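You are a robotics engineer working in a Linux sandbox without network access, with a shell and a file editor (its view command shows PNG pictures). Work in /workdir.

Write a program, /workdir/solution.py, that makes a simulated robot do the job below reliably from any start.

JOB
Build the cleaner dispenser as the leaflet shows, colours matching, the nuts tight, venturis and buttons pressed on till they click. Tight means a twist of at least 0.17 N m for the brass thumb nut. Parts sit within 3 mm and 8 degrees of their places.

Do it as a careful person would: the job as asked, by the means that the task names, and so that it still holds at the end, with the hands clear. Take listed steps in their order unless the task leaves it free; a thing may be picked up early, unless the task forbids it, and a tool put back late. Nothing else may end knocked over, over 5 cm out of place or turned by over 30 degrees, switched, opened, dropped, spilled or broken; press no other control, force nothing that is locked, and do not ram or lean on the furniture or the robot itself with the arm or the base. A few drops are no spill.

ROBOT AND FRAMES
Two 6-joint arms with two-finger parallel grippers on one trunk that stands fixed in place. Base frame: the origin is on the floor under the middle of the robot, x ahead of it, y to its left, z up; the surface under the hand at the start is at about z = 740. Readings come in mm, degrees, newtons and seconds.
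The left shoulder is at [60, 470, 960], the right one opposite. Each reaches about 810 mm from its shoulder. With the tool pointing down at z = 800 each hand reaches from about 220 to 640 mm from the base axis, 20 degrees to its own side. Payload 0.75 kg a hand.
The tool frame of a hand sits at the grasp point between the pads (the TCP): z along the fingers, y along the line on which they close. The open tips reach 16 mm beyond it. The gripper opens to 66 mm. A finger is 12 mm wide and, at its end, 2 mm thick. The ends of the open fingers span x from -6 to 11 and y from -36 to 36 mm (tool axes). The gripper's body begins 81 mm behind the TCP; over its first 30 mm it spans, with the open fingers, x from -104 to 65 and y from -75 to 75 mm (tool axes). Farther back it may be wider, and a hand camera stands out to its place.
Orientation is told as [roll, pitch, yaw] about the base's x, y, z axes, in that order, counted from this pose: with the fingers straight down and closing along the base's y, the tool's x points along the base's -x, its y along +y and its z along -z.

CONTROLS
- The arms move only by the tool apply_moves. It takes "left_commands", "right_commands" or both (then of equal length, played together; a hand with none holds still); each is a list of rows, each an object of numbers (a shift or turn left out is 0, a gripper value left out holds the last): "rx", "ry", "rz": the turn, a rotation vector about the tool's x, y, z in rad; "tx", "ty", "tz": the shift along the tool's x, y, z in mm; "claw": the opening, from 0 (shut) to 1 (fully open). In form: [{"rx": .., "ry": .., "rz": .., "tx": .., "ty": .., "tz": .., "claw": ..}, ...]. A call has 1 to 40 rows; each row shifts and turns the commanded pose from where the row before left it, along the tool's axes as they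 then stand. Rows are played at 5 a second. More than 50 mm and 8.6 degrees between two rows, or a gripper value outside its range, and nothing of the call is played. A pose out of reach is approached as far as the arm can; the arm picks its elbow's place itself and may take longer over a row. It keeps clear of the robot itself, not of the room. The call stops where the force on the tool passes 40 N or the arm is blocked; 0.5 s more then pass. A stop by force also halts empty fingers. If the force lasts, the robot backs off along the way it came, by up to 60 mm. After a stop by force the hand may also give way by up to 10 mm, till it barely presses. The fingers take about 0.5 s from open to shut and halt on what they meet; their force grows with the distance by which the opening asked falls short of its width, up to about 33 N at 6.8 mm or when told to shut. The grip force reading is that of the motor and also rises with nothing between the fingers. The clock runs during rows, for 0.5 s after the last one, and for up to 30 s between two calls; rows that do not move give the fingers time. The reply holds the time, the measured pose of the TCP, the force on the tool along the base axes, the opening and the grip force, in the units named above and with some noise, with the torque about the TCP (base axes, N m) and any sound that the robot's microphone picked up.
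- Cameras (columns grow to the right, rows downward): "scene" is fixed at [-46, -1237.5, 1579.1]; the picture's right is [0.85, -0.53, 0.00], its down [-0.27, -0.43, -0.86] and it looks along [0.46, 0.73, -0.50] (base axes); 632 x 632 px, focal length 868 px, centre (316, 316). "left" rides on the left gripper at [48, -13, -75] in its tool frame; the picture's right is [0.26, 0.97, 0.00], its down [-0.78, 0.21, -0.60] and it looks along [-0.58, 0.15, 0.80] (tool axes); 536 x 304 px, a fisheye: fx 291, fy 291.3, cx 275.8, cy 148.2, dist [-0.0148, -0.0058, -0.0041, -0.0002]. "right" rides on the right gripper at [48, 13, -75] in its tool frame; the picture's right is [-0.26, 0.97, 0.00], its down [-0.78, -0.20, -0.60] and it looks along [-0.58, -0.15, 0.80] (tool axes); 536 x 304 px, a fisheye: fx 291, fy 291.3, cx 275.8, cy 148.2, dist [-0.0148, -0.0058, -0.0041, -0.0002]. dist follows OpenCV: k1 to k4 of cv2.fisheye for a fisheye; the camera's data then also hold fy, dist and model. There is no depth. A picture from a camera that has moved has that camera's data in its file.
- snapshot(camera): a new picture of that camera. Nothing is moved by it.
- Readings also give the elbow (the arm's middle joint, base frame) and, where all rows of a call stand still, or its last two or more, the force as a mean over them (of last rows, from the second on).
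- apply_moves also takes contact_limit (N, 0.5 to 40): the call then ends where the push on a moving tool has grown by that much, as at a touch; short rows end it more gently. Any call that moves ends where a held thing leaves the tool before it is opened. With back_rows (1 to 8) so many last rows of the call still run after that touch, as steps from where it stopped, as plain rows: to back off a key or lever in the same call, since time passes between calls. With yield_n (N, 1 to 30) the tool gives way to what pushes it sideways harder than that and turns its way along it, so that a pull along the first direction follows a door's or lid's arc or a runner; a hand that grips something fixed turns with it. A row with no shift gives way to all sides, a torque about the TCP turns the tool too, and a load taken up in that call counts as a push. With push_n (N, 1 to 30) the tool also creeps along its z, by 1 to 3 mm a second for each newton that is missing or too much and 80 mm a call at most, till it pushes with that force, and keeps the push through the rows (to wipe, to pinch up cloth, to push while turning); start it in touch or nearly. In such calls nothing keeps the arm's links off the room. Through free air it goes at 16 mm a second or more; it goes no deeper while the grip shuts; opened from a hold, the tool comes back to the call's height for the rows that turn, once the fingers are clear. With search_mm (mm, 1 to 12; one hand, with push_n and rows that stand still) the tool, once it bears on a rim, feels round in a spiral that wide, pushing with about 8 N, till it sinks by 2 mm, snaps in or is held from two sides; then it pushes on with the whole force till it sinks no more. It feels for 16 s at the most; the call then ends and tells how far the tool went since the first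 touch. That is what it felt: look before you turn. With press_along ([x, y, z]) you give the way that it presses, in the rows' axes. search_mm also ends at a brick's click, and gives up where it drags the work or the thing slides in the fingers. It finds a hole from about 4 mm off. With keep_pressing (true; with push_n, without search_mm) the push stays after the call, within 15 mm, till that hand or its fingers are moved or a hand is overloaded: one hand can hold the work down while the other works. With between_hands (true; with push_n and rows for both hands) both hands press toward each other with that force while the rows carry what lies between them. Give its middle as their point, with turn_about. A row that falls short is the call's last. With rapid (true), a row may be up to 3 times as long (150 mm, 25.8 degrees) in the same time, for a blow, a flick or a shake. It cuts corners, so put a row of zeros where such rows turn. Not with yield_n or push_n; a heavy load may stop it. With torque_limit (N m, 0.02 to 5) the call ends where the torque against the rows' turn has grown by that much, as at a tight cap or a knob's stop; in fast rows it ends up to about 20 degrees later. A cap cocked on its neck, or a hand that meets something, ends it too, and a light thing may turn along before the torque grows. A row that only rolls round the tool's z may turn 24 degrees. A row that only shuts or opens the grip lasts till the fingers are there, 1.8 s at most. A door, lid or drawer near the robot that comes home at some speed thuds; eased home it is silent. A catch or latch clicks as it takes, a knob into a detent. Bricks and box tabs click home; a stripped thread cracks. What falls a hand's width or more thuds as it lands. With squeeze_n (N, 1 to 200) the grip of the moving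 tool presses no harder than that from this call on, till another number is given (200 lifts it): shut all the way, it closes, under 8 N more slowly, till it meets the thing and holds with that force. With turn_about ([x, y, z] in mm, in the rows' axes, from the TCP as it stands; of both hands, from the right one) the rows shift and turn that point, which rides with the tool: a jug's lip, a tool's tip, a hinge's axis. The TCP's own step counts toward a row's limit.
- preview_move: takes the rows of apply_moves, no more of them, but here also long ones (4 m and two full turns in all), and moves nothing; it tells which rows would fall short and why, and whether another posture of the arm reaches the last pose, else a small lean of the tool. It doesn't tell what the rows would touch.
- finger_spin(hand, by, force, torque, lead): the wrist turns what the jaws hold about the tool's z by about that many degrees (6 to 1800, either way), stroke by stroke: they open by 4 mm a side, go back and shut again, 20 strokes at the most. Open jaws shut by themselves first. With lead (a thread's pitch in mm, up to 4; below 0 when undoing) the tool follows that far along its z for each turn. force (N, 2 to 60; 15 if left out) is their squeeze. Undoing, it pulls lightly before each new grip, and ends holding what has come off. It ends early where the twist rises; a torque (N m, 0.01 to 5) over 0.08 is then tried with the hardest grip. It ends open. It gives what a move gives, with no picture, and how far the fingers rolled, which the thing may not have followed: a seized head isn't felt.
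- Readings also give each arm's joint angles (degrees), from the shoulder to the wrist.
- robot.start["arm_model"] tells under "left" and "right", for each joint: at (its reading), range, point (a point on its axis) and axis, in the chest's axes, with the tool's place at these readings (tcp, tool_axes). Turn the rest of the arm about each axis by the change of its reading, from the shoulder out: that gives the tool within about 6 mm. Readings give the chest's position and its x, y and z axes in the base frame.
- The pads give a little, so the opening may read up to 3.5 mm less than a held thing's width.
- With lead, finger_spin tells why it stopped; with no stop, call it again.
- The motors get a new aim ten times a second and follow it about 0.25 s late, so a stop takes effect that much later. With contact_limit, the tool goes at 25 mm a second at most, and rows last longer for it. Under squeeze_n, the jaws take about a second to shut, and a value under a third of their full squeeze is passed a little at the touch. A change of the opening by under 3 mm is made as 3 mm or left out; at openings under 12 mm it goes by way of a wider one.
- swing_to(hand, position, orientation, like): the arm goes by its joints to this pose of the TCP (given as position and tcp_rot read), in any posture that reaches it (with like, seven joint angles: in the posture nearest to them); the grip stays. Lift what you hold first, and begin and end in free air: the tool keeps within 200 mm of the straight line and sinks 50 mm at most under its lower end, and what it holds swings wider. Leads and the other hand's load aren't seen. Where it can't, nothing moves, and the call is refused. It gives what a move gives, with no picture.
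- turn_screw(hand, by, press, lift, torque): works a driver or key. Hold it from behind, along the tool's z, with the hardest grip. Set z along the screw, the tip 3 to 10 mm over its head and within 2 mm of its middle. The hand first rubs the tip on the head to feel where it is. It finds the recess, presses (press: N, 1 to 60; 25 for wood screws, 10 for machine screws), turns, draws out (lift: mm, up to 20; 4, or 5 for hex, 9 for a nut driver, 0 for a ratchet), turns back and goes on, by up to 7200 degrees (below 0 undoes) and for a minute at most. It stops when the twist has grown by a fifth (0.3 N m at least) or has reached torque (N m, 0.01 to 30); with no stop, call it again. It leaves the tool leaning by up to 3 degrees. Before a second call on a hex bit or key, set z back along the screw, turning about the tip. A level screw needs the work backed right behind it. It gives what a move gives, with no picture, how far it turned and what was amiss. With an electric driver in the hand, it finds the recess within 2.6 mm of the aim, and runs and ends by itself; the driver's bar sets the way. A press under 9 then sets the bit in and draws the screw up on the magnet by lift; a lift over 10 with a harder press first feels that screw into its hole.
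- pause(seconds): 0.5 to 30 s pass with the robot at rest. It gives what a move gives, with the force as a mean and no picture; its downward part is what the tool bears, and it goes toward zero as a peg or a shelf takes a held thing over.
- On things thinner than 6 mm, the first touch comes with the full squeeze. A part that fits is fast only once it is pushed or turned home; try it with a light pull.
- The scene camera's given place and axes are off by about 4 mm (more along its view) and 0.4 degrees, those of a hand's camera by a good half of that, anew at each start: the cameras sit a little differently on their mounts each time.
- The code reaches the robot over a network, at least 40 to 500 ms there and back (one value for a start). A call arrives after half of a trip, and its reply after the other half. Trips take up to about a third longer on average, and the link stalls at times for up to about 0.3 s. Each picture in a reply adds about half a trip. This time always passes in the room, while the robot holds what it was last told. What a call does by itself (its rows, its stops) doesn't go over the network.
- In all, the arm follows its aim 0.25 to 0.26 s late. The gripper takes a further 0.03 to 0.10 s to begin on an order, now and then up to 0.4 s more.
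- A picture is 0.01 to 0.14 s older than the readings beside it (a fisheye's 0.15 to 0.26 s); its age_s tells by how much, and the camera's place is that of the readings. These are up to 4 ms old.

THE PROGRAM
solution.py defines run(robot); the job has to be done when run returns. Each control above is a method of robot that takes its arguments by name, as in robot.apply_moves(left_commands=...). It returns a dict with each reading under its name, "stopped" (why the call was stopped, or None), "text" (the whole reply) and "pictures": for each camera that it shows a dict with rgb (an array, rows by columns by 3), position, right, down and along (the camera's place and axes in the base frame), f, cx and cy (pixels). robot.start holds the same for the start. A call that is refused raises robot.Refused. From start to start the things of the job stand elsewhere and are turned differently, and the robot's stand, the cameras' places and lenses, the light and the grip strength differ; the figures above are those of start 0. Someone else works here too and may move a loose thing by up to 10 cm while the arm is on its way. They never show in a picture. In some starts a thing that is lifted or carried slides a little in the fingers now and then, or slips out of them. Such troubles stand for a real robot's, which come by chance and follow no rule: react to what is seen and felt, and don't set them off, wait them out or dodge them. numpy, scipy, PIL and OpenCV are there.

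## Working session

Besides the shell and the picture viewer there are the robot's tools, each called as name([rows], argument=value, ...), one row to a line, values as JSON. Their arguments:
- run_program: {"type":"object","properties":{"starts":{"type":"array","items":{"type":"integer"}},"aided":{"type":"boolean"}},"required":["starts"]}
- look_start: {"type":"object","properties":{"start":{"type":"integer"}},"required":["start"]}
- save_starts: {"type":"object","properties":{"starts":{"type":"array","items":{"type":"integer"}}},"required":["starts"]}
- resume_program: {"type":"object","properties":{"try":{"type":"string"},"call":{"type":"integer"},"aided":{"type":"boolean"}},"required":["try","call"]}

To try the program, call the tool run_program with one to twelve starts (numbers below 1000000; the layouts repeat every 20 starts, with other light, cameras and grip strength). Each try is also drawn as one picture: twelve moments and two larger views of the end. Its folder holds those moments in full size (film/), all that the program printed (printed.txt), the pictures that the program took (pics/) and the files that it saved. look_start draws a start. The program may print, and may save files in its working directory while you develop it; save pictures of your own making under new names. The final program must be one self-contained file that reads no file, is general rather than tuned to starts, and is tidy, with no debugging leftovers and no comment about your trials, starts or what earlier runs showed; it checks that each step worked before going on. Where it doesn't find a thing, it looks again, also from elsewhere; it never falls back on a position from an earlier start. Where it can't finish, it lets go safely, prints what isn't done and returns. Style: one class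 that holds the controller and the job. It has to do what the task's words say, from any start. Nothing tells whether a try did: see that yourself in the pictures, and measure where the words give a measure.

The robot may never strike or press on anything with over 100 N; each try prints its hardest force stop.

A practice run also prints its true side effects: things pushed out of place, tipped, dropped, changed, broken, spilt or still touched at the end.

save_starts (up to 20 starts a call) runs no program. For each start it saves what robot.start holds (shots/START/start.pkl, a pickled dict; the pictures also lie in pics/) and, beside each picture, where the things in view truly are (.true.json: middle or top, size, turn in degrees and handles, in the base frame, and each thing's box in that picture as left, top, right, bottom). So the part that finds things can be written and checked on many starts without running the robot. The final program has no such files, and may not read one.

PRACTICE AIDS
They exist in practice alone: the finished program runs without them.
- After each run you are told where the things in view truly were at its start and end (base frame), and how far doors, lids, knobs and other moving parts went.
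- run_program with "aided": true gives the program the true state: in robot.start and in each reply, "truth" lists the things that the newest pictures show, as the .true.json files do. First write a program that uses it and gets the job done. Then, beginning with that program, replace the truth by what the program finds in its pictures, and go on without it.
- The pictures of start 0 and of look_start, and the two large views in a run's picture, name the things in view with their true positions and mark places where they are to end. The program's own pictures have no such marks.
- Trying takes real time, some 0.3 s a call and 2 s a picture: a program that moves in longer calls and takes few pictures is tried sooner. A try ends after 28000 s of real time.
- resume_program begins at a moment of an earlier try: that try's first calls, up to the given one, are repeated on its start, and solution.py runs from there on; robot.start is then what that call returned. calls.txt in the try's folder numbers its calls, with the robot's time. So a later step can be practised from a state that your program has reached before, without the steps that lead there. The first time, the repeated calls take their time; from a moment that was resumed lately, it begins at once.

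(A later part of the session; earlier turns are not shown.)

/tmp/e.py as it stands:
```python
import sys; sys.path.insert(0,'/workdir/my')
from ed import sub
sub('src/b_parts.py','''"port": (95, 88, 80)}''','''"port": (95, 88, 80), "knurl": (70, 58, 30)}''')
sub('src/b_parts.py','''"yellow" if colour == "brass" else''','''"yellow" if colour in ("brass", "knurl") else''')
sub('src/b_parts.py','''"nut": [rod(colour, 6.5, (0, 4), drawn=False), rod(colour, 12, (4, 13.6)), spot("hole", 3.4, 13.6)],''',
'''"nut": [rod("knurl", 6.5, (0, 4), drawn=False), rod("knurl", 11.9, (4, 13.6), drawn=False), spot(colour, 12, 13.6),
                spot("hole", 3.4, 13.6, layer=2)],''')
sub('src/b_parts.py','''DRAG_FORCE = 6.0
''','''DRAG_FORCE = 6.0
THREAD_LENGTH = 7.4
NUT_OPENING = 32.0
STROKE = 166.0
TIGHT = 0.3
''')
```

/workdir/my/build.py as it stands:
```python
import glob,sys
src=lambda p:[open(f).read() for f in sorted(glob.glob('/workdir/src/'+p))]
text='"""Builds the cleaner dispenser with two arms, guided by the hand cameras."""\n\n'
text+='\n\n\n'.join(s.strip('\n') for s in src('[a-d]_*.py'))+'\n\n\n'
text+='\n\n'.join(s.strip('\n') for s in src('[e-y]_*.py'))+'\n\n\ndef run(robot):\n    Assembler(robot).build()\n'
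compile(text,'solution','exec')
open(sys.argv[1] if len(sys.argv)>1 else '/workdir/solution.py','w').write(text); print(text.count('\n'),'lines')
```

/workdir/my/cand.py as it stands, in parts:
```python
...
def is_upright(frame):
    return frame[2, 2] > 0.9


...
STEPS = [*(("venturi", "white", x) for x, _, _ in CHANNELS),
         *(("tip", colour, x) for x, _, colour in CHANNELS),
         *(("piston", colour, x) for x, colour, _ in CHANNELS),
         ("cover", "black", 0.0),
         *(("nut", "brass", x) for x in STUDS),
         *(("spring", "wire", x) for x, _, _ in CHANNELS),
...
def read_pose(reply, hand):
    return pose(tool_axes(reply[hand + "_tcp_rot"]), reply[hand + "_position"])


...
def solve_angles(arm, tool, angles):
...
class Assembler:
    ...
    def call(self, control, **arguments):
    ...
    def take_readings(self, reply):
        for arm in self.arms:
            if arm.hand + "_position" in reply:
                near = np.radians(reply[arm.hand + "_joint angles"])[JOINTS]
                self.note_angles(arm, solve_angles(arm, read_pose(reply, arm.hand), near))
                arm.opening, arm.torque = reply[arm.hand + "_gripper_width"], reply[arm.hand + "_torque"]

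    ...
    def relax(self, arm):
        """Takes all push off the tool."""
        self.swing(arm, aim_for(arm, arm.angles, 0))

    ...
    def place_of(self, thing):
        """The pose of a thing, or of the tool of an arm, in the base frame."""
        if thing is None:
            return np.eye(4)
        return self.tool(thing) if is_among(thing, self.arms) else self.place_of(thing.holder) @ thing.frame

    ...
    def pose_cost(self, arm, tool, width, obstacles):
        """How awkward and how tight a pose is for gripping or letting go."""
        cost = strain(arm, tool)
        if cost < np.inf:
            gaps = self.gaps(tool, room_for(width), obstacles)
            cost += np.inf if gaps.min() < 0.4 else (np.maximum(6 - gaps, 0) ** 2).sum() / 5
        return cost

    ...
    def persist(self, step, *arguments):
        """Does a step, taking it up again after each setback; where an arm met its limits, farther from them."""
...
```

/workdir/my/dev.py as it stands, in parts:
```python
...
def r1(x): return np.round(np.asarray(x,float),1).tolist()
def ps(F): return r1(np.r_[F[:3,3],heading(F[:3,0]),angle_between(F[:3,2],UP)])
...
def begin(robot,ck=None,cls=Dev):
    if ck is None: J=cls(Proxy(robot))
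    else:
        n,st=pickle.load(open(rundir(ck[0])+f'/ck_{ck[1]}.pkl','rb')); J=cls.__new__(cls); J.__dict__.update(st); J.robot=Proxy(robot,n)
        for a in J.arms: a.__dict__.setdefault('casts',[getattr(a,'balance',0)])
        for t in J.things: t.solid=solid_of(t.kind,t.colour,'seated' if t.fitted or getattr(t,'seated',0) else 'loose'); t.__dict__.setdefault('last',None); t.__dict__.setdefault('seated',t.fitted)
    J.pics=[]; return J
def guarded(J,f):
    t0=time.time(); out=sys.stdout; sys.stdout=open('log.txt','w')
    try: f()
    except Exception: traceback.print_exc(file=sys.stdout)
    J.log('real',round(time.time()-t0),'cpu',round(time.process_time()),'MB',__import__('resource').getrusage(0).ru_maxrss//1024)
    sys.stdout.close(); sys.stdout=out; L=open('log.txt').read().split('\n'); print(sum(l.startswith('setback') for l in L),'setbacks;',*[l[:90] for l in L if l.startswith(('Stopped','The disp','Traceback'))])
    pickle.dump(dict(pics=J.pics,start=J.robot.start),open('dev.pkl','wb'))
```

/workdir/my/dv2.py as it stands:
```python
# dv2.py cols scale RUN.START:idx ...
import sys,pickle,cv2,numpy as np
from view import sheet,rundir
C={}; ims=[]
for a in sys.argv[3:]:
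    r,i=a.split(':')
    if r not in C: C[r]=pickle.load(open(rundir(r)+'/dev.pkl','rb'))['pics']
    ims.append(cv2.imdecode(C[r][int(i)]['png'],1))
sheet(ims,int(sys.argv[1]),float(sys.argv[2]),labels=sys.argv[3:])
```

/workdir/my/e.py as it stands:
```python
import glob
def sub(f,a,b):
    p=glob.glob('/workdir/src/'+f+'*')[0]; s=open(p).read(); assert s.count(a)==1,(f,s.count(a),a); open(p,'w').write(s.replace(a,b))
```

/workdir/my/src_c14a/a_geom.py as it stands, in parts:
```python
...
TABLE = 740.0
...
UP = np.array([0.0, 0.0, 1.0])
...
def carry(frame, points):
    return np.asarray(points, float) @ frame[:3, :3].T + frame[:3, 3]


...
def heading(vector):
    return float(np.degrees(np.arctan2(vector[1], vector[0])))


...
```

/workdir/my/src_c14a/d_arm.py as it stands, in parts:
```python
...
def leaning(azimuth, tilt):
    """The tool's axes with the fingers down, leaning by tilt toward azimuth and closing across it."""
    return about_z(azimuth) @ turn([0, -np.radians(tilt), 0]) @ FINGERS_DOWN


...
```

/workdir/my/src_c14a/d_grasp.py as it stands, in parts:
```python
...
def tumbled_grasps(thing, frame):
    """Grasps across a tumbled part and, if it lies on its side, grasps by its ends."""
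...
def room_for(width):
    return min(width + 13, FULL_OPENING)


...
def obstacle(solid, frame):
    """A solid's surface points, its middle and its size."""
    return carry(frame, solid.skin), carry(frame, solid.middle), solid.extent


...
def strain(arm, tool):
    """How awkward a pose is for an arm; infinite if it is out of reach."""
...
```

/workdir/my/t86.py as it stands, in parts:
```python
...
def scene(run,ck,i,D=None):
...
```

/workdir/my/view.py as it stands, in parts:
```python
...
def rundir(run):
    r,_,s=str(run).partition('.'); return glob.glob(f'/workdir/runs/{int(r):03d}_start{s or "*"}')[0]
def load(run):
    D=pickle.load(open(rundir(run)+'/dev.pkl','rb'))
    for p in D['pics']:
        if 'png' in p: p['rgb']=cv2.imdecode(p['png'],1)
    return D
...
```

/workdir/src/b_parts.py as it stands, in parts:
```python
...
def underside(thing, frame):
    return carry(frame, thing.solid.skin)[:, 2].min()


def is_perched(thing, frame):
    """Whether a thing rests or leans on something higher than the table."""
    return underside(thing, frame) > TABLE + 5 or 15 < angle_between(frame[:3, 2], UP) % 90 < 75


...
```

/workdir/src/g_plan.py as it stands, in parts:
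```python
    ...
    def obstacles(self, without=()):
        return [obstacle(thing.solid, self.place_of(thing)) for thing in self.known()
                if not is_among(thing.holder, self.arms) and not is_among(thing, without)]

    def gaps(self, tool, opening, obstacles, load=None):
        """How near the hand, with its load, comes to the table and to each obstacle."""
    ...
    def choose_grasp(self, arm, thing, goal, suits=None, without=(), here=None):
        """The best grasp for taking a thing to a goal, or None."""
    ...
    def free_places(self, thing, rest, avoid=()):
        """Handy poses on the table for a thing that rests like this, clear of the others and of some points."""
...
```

```bash
cd /workdir/my; cat > ed2.py <<'EOF'
from e import sub
sub('d_grasp','''MOST_TILT =''','''# Where else they close on a part that is wedged in: point, the axis to close across, and width.
SPARE_GRIPS = {"venturi": [((0, -24, 10.5), 1, 11.6), ((0, -38, 10.5), 1, 11.6), ((0, 26, 10.5), 1, 13.9)],
               "piston": [((0, 0, 32), 2, 9.6), ((0, 0, 50), 2, 9.6)]}
MOST_TILT =''')
sub('d_grasp','''    floor = underside(thing, frame) if is_perched(thing, frame) else TABLE
    grips = [(height, width, False, along + np.arange(0, 360, 180 if on_side else 30))]
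    if on_side:
        grips.append((thing.solid.middle[2], thing.solid.high[2] - thing.solid.low[2], True, (along + 90, along + 270)))
    for height, width, flat, azimuths in grips:
        for azimuth, lean in product(azimuths, range(-44, 53, 4)):
            axes, point = leaning(azimuth, lean), carry(frame, height * UP)
''','''    floor, both_ways = underside(thing, frame) if is_perched(thing, frame) else TABLE, np.array([0, 180])
    grips = [(height * UP, width, False, along + (both_ways if on_side else np.arange(0, 360, 30)))]
    if on_side:
        grips.append((thing.solid.middle * UP, (thing.solid.high - thing.solid.low)[2], True, along + 90 + both_ways))
    for at, axis, width in SPARE_GRIPS.get(thing.kind, []) if is_perched(thing, frame) else ():
        grips.append((np.array(at, float), width, True, heading(frame[:3, axis]) + both_ways))
    for number, (at, width, flat, azimuths) in enumerate(grips):
        for azimuth, lean in product(azimuths, range(-44, 53, 4)):
            axes, point = leaning(azimuth, lean), carry(frame, at)
''')
sub('d_grasp','''            yield SimpleNamespace(frame=tool, point=height * UP, width=width, flat=flat, tilt=tilt,
                                  fits=False, cost=5 * flat)
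''','''            yield SimpleNamespace(frame=tool, point=at, width=width, flat=flat, tilt=tilt, fits=False, cost=5 * number)
''')
EOF
python3 ed2.py; grep -n "key = " ../src/g_plan.py; cat > t89.py <<'EOF'
from t86 import *
D=pickle.load(open(rundir('73.406')+'/dev.pkl','rb'))['pics']
print([(i,[(w['centre'],w['tilt']) for w in p['truth'] if 'nut' in w['name']]) for i,p in enumerate(D) if i>72 and p['truth'] and any('nut' in w['name'] for w in p['truth'])][:6], len(D))
D=pickle.load(open(rundir('73.402')+'/dev.pkl','rb'))['pics']; seen=[]
for i,p in enumerate(D):
    V=[F for k,c,F in p['things'] if k=='venturi' and F[2,2]<.9 and F[2,3]>758]
    if V and not any(np.abs(V[0]-F).max()<.3 or (np.abs(V[0]-F)[:3,:3].max()<.2 and np.abs(V[0]-F).max()<4) for F in seen):
        seen.append(V[0]); J,v,p=scene('73.402','install_venturi_white_0.0',i,D); t=[t for t in J.things if t.kind=='venturi' and not t.fitted][0]; t.frame=V[0]; t.holder=None
        places=list(islice(J.free_places(t,t.frame),15)); g=None; t0=time.time()
        for arm,place in product(J.arms,places):
            g=J.choose_grasp(arm,t,place)
            if g: break
        print(i,ps(t.frame),g and (arm.hand,g.width,r1(g.point),round(g.cost,1),r1(np.sort(J.gaps(t.frame@g.frame,room_for(g.width),J.obstacles([t])))[:2])),round(time.time()-t0))
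        if len(seen)>3: break
EOF
python3 t89.py
```

```text
50:            key = (grasp.tilt, grasp.flat) if thing.kind in ROUND_KINDS else number
[] 429
45 [308.6, 31.2, 769.4, 57.6, 110.6] None 7
50 [306.5, 33.6, 766.6, -16.9, 83.3] None 7
122 [310.1, 13.0, 767.8, 157.2, 97.9] None 7
144 [307.0, 22.6, 775.3, 97.2, 165.8] None 8
```

```bash
cd /workdir/my; cat > ed2.py <<'EOF'
from e import sub
sub('d_grasp','''width, True, heading(frame[:3, axis])''','''width, axis != 2, heading(frame[:3, axis])''')
sub('g_plan','''key = (grasp.tilt, grasp.flat)''','''key = (grasp.tilt, grasp.width)''')
EOF
python3 ed2.py; cat > t90.py <<'EOF'
from t86 import *
D=pickle.load(open(rundir('73.402')+'/dev.pkl','rb'))['pics']
for i in (45,50):
    J,v,p=scene('73.402','install_venturi_white_0.0',i,D); t=[t for t in J.things if t.kind=='venturi' and not t.fitted][0]
    t.frame=V=[F for k,c,F in p['things'] if k=='venturi' and F[2,2]<.9 and F[2,3]>758][0]; t.holder=None
    now=J.obstacles([t])+[obstacle(t.solid,V)]; R={}
    for arm in J.arms:
      for g in tumbled_grasps(t,V):
        T=V@g.frame
        if strain(arm,T)<np.inf:
            k=(tuple(g.point),arm.hand); e=[round(J.gaps(T,g.width+r,now).min(),1) for r in (13,7)]
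            R[k]=max(R.get(k,[-99]),e)
    print(i,r1(V[:3,1]),{(tuple(r1(k[0])),k[1][0]):r1(e) for k,e in R.items()})
EOF
python3 t90.py; python3 dv2.py 3 0.8 73.402:45 73.402:50 73.406:74
```

```text
45 [0.9, 0.1, 0.3] {((0.0, 0.0, 28.5), 'l'): [-5.7, -6.2], ((0.0, -0.0, 16.4), 'l'): [-2.9, -2.7], ((0.0, -24.0, 10.5), 'l'): [-2.1, -3.2], ((0.0, -38.0, 10.5), 'l'): [-6.1, -4.8], ((0.0, 26.0, 10.5), 'l'): [-3.2, -3.1], ((0.0, 0.0, 28.5), 'r'): [-5.5, -6.2], ((0.0, -0.0, 16.4), 'r'): [-2.9, -2.7], ((0.0, -24.0, 10.5), 'r'): [-2.1, -3.2], ((0.0, -38.0, 10.5), 'r'): [-7.1, -5.3], ((0.0, 26.0, 10.5), 'r'): [-3.6, -3.1]}
50 [1.0, 0.2, 0.2] {((0.0, 0.0, 28.5), 'l'): [-2.8, -2.8], ((0.0, -0.0, 16.4), 'l'): [-0.8, 0.4], ((0.0, -24.0, 10.5), 'l'): [-2.0, -1.6], ((0.0, -38.0, 10.5), 'l'): [-5.0, -2.4], ((0.0, 26.0, 10.5), 'l'): [-1.9, -2.5], ((0.0, 0.0, 28.5), 'r'): [-3.3, -2.0], ((0.0, -0.0, 16.4), 'r'): [-0.8, 0.4], ((0.0, -24.0, 10.5), 'r'): [-2.0, -1.6], ((0.0, -38.0, 10.5), 'r'): [-5.2, -2.4], ((0.0, 26.0, 10.5), 'r'): [-2.0, -2.6]}
```

View /workdir/my/a.png

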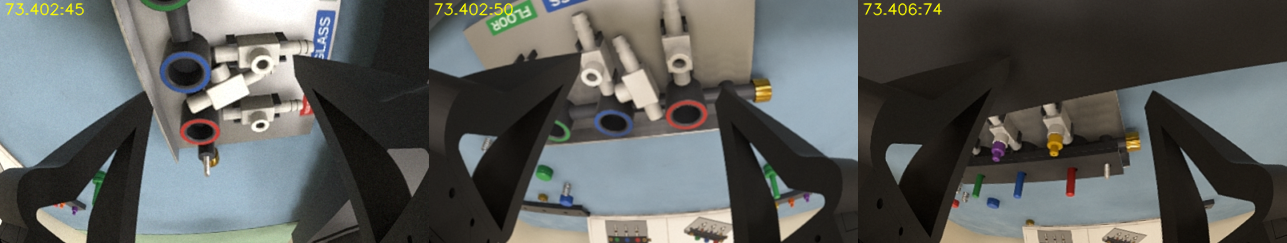

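```bash
cd /workdir/my; cat > ed2.py <<'EOF'
from e import sub
sub('g_plan','''    def pose_cost(self, arm, tool, width, obstacles):''','''    def pose_cost(self, arm, tool, width, obstacles, least_gap=0.4):''')
sub('g_plan','''gaps.min() < 0.4 else''','''gaps.min() < least_gap else''')
sub('g_plan','''        """The best grasp for taking a thing to a goal, or None."""
        here = self.place_of(thing) if here is None else here
''','''        """The best grasp for taking a thing to a goal, or None. At a wedged part the fingers may brush past things."""
        here = self.place_of(thing) if here is None else here
        least_gap = -2.5 if is_perched(thing, here) and not is_upright(here) else 0.4
''')
sub('g_plan','''self.pose_cost(arm, here @ grasp.frame, grasp.width, now)
            if grasp.cost < (best.cost if best else np.inf):
                best = grasp
        return best

    def choose_roll''','''self.pose_cost(arm, here @ grasp.frame, grasp.width, now, least_gap)
            if grasp.cost < (best.cost if best else np.inf):
                best = grasp
        return best

    def choose_roll''')
EOF
python3 ed2.py; sed -i '/^D=pickle.load(open(rundir(.73.406/,+1d' t89.py; python3 t89.py; cd ..; python3 my/build.py my/cand.py && python3 my/lint.py my/cand.py | tail -2; grep -n "^\[22[0-9]\|^\[23[0-9]" runs/073_start402/log.txt | head -0; cat > my/res402.py <<'EOF'
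import sys; sys.path.insert(0,'/workdir/my')
from drops import *
def run(robot):
    J=begin(robot,('73.402','install_venturi_white_0.0'),cls=Clumsy); J.verbose=2; J.chance=0; J._drop=None
    J.robot.n=229
    t=[t for t in J.things if t.kind=='venturi' and not t.fitted][0]; t.frame=None; t.holder=None; t.last=np.array([290,-52,800.]); J.upset=True
    J.take_readings(robot.start)
    for a in J.arms: a.aim=links and solve_angles(a,read_pose(robot.start,a.hand),a.angles) if a.hand+'_position' in robot.start else a.aim
    def go():
        for a in J.arms: J.call('pause',seconds=.5); J.relax(a)
        J.persist(J.install,*STEPS[2])
    guarded(J,go)
EOF
cp my/res402.py solution.py; sed -n 228,233p runs/073_start402/calls.txt | cut -c1-120
```

```text
45 [308.6, 31.2, 769.4, 57.6, 110.6] ('left', 11.6, [0.0, -24.0, 10.5], np.float64(44.2), [-2.4, -0.6]) 0
50 [306.5, 33.6, 766.6, -16.9, 83.3] ('left', np.float64(31.32000000000001), [0.0, -0.0, 16.4], np.float64(33.2), [-2.2, -0.7]) 0
122 [310.1, 13.0, 767.8, 157.2, 97.9] ('left', np.float64(31.32000000000001), [0.0, -0.0, 16.4], np.float64(28.9), [-1.6, -0.5]) 0
144 [307.0, 22.6, 775.3, 97.2, 165.8] None 9
2259 lines
undefined []
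lines 2260 >120 0 >130 0 max 120
228 392.1 s apply_moves
229 395.8 s apply_moves
230 397.8 s apply_moves
231 398.9 s pause
232 404.4 s apply_moves
233 408.9 s apply_moves
```

resume_program(try="073_start402", call=231, aided=true)

```text
start 402: the program ran to its end; ended at 877 s after 229 calls; force stops 1, the hardest at 40 N; side effects: none; picture: runs/074_start402/film.png
truly, at the start (base frame, mm): dispenser chassis middle [536.0, -5.0, 771.0], turned -82.0 degrees; red piston middle [642.0, 192.0, 770.0], turned 104.0 degrees; yellow metering tip middle [713.0, 230.0, 758.0], turned 102.0 degrees; return spring middle [527.0, -314.0, 751.0], turned 80.0 degrees; blue piston middle [537.0, 278.0, 770.0], turned 98.0 degrees; purple metering tip middle [696.0, 308.0, 758.0], turned 102.0 degrees; return spring middle [539.0, -191.0, 751.0], turned 102.0 degrees; green piston middle [536.0, 180.0, 770.0], turned 72.0 degrees; orange metering tip middle [705.0, 269.0, 758.0], turned 102.0 degrees; return spring middle [381.0, -267.0, 751.0], turned 109.0 degrees; valve cover middle [666.0, -344.0, 747.0], turned -93.0 degrees; venturi middle [421.0, 204.0, 756.0], turned -74.0 degrees; red push button middle [526.0, -405.0, 749.0], turned 90.0 degrees; venturi middle [373.0, 147.0, 756.0], turned -101.0 degrees; blue push button middle [600.0, -231.0, 749.0], turned 84.0 degrees; venturi middle [401.0, 294.0, 756.0], turned -111.0 degrees
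truly, at the end (base frame, mm): dispenser chassis middle [296.0, -4.0, 771.0], turned -92.0 degrees; red piston middle [642.0, 192.0, 770.0], turned 104.0 degrees; yellow metering tip middle [713.0, 230.0, 758.0], turned 102.0 degrees; return spring middle [527.0, -314.0, 751.0], turned 80.0 degrees; blue piston middle [537.0, 278.0, 770.0], turned 98.0 degrees; purple metering tip middle [696.0, 308.0, 758.0], turned 102.0 degrees; return spring middle [539.0, -191.0, 751.0], turned 102.0 degrees; green piston middle [536.0, 180.0, 770.0], turned 72.0 degrees; orange metering tip middle [705.0, 269.0, 758.0], turned 102.0 degrees; return spring middle [381.0, -267.0, 751.0], turned 109.0 degrees; valve cover middle [666.0, -344.0, 747.0], turned -93.0 degrees; venturi middle [275.0, -79.0, 764.0], turned -92.0 degrees; red push button middle [526.0, -405.0, 749.0], turned 90.0 degrees; venturi middle [278.0, -11.0, 764.0], turned -92.0 degrees; blue push button middle [600.0, -231.0, 749.0], turned 84.0 degrees; venturi middle [280.0, 57.0, 764.0], turned -92.0 degrees
1 setbacks;
```

```bash
cd /workdir; cp my/solution_062.py solution.py; d=$(ls -d runs/074*); grep "pick\|setback\|held\|CK\|rake\|Error\|left venturi\|heard" $d/log.txt | cut -c1-130 | head -24
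```

```text
[244 439s] rake venturi [307.7, 29.9, 769.4, 62.0, 108.0] [-4.5, 29.7, 0.0]
[262 507s] rake venturi [306.9, 28.5, 770.2, 71.9, 115.0] [-3.8, 29.8, 0.0]
[277 559s] pick left venturi white [307.3, 33.1, 763.4, -27.8, 77.8] tilt 90 w 31.32000000000001 cost 36.7
setback: the fingers did not close on the venturi
[311 626s] pick left venturi white [307.8, 29.2, 763.0, -29.1, 76.9] tilt 90 w 31.32000000000001 cost 37.7
[334 655s]   held 32.0 pt [4.5, 0.0, 18.7]
[353 699s] pick left venturi white [479.2, 94.8, 749.3, -50.4, 88.1] tilt 90 w 31.32000000000001 cost 11.6
[361 720s]   held 31.2 pt [3.1, 0.0, 12.7]
[376 745s] pick left venturi white [428.7, 165.4, 750.0, -119.3, 90.0] tilt -46 w 17 cost 24.4
[387 762s]   held 16.3 pt [2.7, 0.0, 10.6]
[405 790s] pick left venturi white [434.5, 186.8, 740.0, 77.8, 0.0] tilt 0 w 17 cost 11.4
[413 803s]   held 15.2 pt [3.5, 0.0, 11.9]
[425 822s] pick left venturi white [432.8, 179.7, 740.0, -90.0, 0.0] tilt 4 w 20 cost 3.0
[433 838s]   held 18.8 pt [4.0, 0.0, 12.7]
[443 861s] apply_moves | stopped in row 3 (left hand): it sank and bears again, or is held from two sides; the commanded pose is n
[452 870s] swing_to | None | heard: snap
[458 877s]   left venturi white [-0.0, 0.3, -0.1, 0.1, 0.1, 0.0]
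[458 877s] CK install_venturi_white_68.0 pic 38
```

```bash
cd /workdir; grep -n -i "force" runs/074_start402/log.txt | cut -c1-220 | head -5; grep -n -i -B4 "force" runs/074_start402/log.txt | grep -v -i force | cut -c1-120 | head -6; python3 my/build.py my/cand.py && python3 my/lint.py my/cand.py | tail -9; rm -rf my/src_075; cp -r src my/src_075
```

```text
71:[334 655s] apply_moves | stopped in row 1 (left hand): the force on the tool passed its limit at 40 N (the readings are from after the stop); the commanded pose is now the measured one | stopped in row 1 (left hand): 
67-[324 646s]     settle miss [-1.2, -0.5, 6.7]
68-[327 648s]     settle miss [-1.3, -1.5, 6.5]
69-[330 651s]     settle miss [-1.1, -1.9, 6.5]
70-[333 654s]     settle miss [-1.1, -1.9, 6.5]
2259 lines
unused top []
dups []
unused methods []
unused fields []
unused in anywhere {'place'}
unused in for_fitting {'arm'}
unused in on_valve {'arm'}
undefined []
lines 2260 >120 0 >130 0 max 120
```

```bash
cd /workdir; head -30 my/cand.py; tail -8 my/cand.py; grep -n -i "start [0-9]\|run [0-9]\|trial\|debug\|truth\|open(" my/cand.py | cut -c1-130
```

```text
"""Builds the cleaner dispenser with two arms, guided by the hand cameras."""

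from contextlib import suppress
from functools import lru_cache
from itertools import combinations, islice, product
from types import SimpleNamespace

import cv2
import numpy as np
from scipy.spatial import cKDTree
from scipy.spatial.transform import Rotation

TABLE = 740.0
TABLE_LOW, TABLE_HIGH = np.array([[190, -650], [770, 450]])
UP = np.array([0.0, 0.0, 1.0])
FINGERS_DOWN = np.diag([-1.0, 1.0, -1.0])
PICTURE_NOISE = [0.12, 0.12, 0.12, 0.06, 0.06, 0.06]


def require(condition, complaint):
    if not condition:
        raise RuntimeError(complaint)


def insist(stopped):
    """Takes it for a setback if a move was stopped."""
    require(not stopped, stopped)


def is_among(thing, things):
        """Puts down what a hand still holds and takes it off the work."""
        if arm.held:
            self.lay_down(arm)
        self.park(arm)


def run(robot):
    Assembler(robot).build()
292:TRIAL_SHIFTS = [(0, 0), (0, 0), (0, -1.2), (0, 1.2), (1.3, 0), (-1.3, 0)]
2027:        for attempt, (x, y) in enumerate(TRIAL_SHIFTS):
2031:            trial = shift(x, y, 0) @ shift(*ENTRY_SHIFTS.get(thing.kind, (0, 0)), 0) @ seat
2032:            self.align(arm, self.over_seat(arm, trial, entry + 3), thing.frame[:3, 3], 0.7)
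2033:            insist(self.settle(arm, self.over_seat(arm, trial, entry - 6)))
```

```bash
cd /workdir; ls; wc -l solution.py my/cand.py my/solution_062.py; python3 my/lint.py my/cand.py; cmp solution.py my/solution_062.py
```

```text
my
pics
runs
shots
solution.py
src
start0
  2095 solution.py
  2259 my/cand.py
  2095 my/solution_062.py
  6449 total
unused top []
dups []
unused methods []
unused fields []
unused in anywhere {'place'}
unused in for_fitting {'arm'}
unused in on_valve {'arm'}
undefined []
lines 2260 >120 0 >130 0 max 120
```

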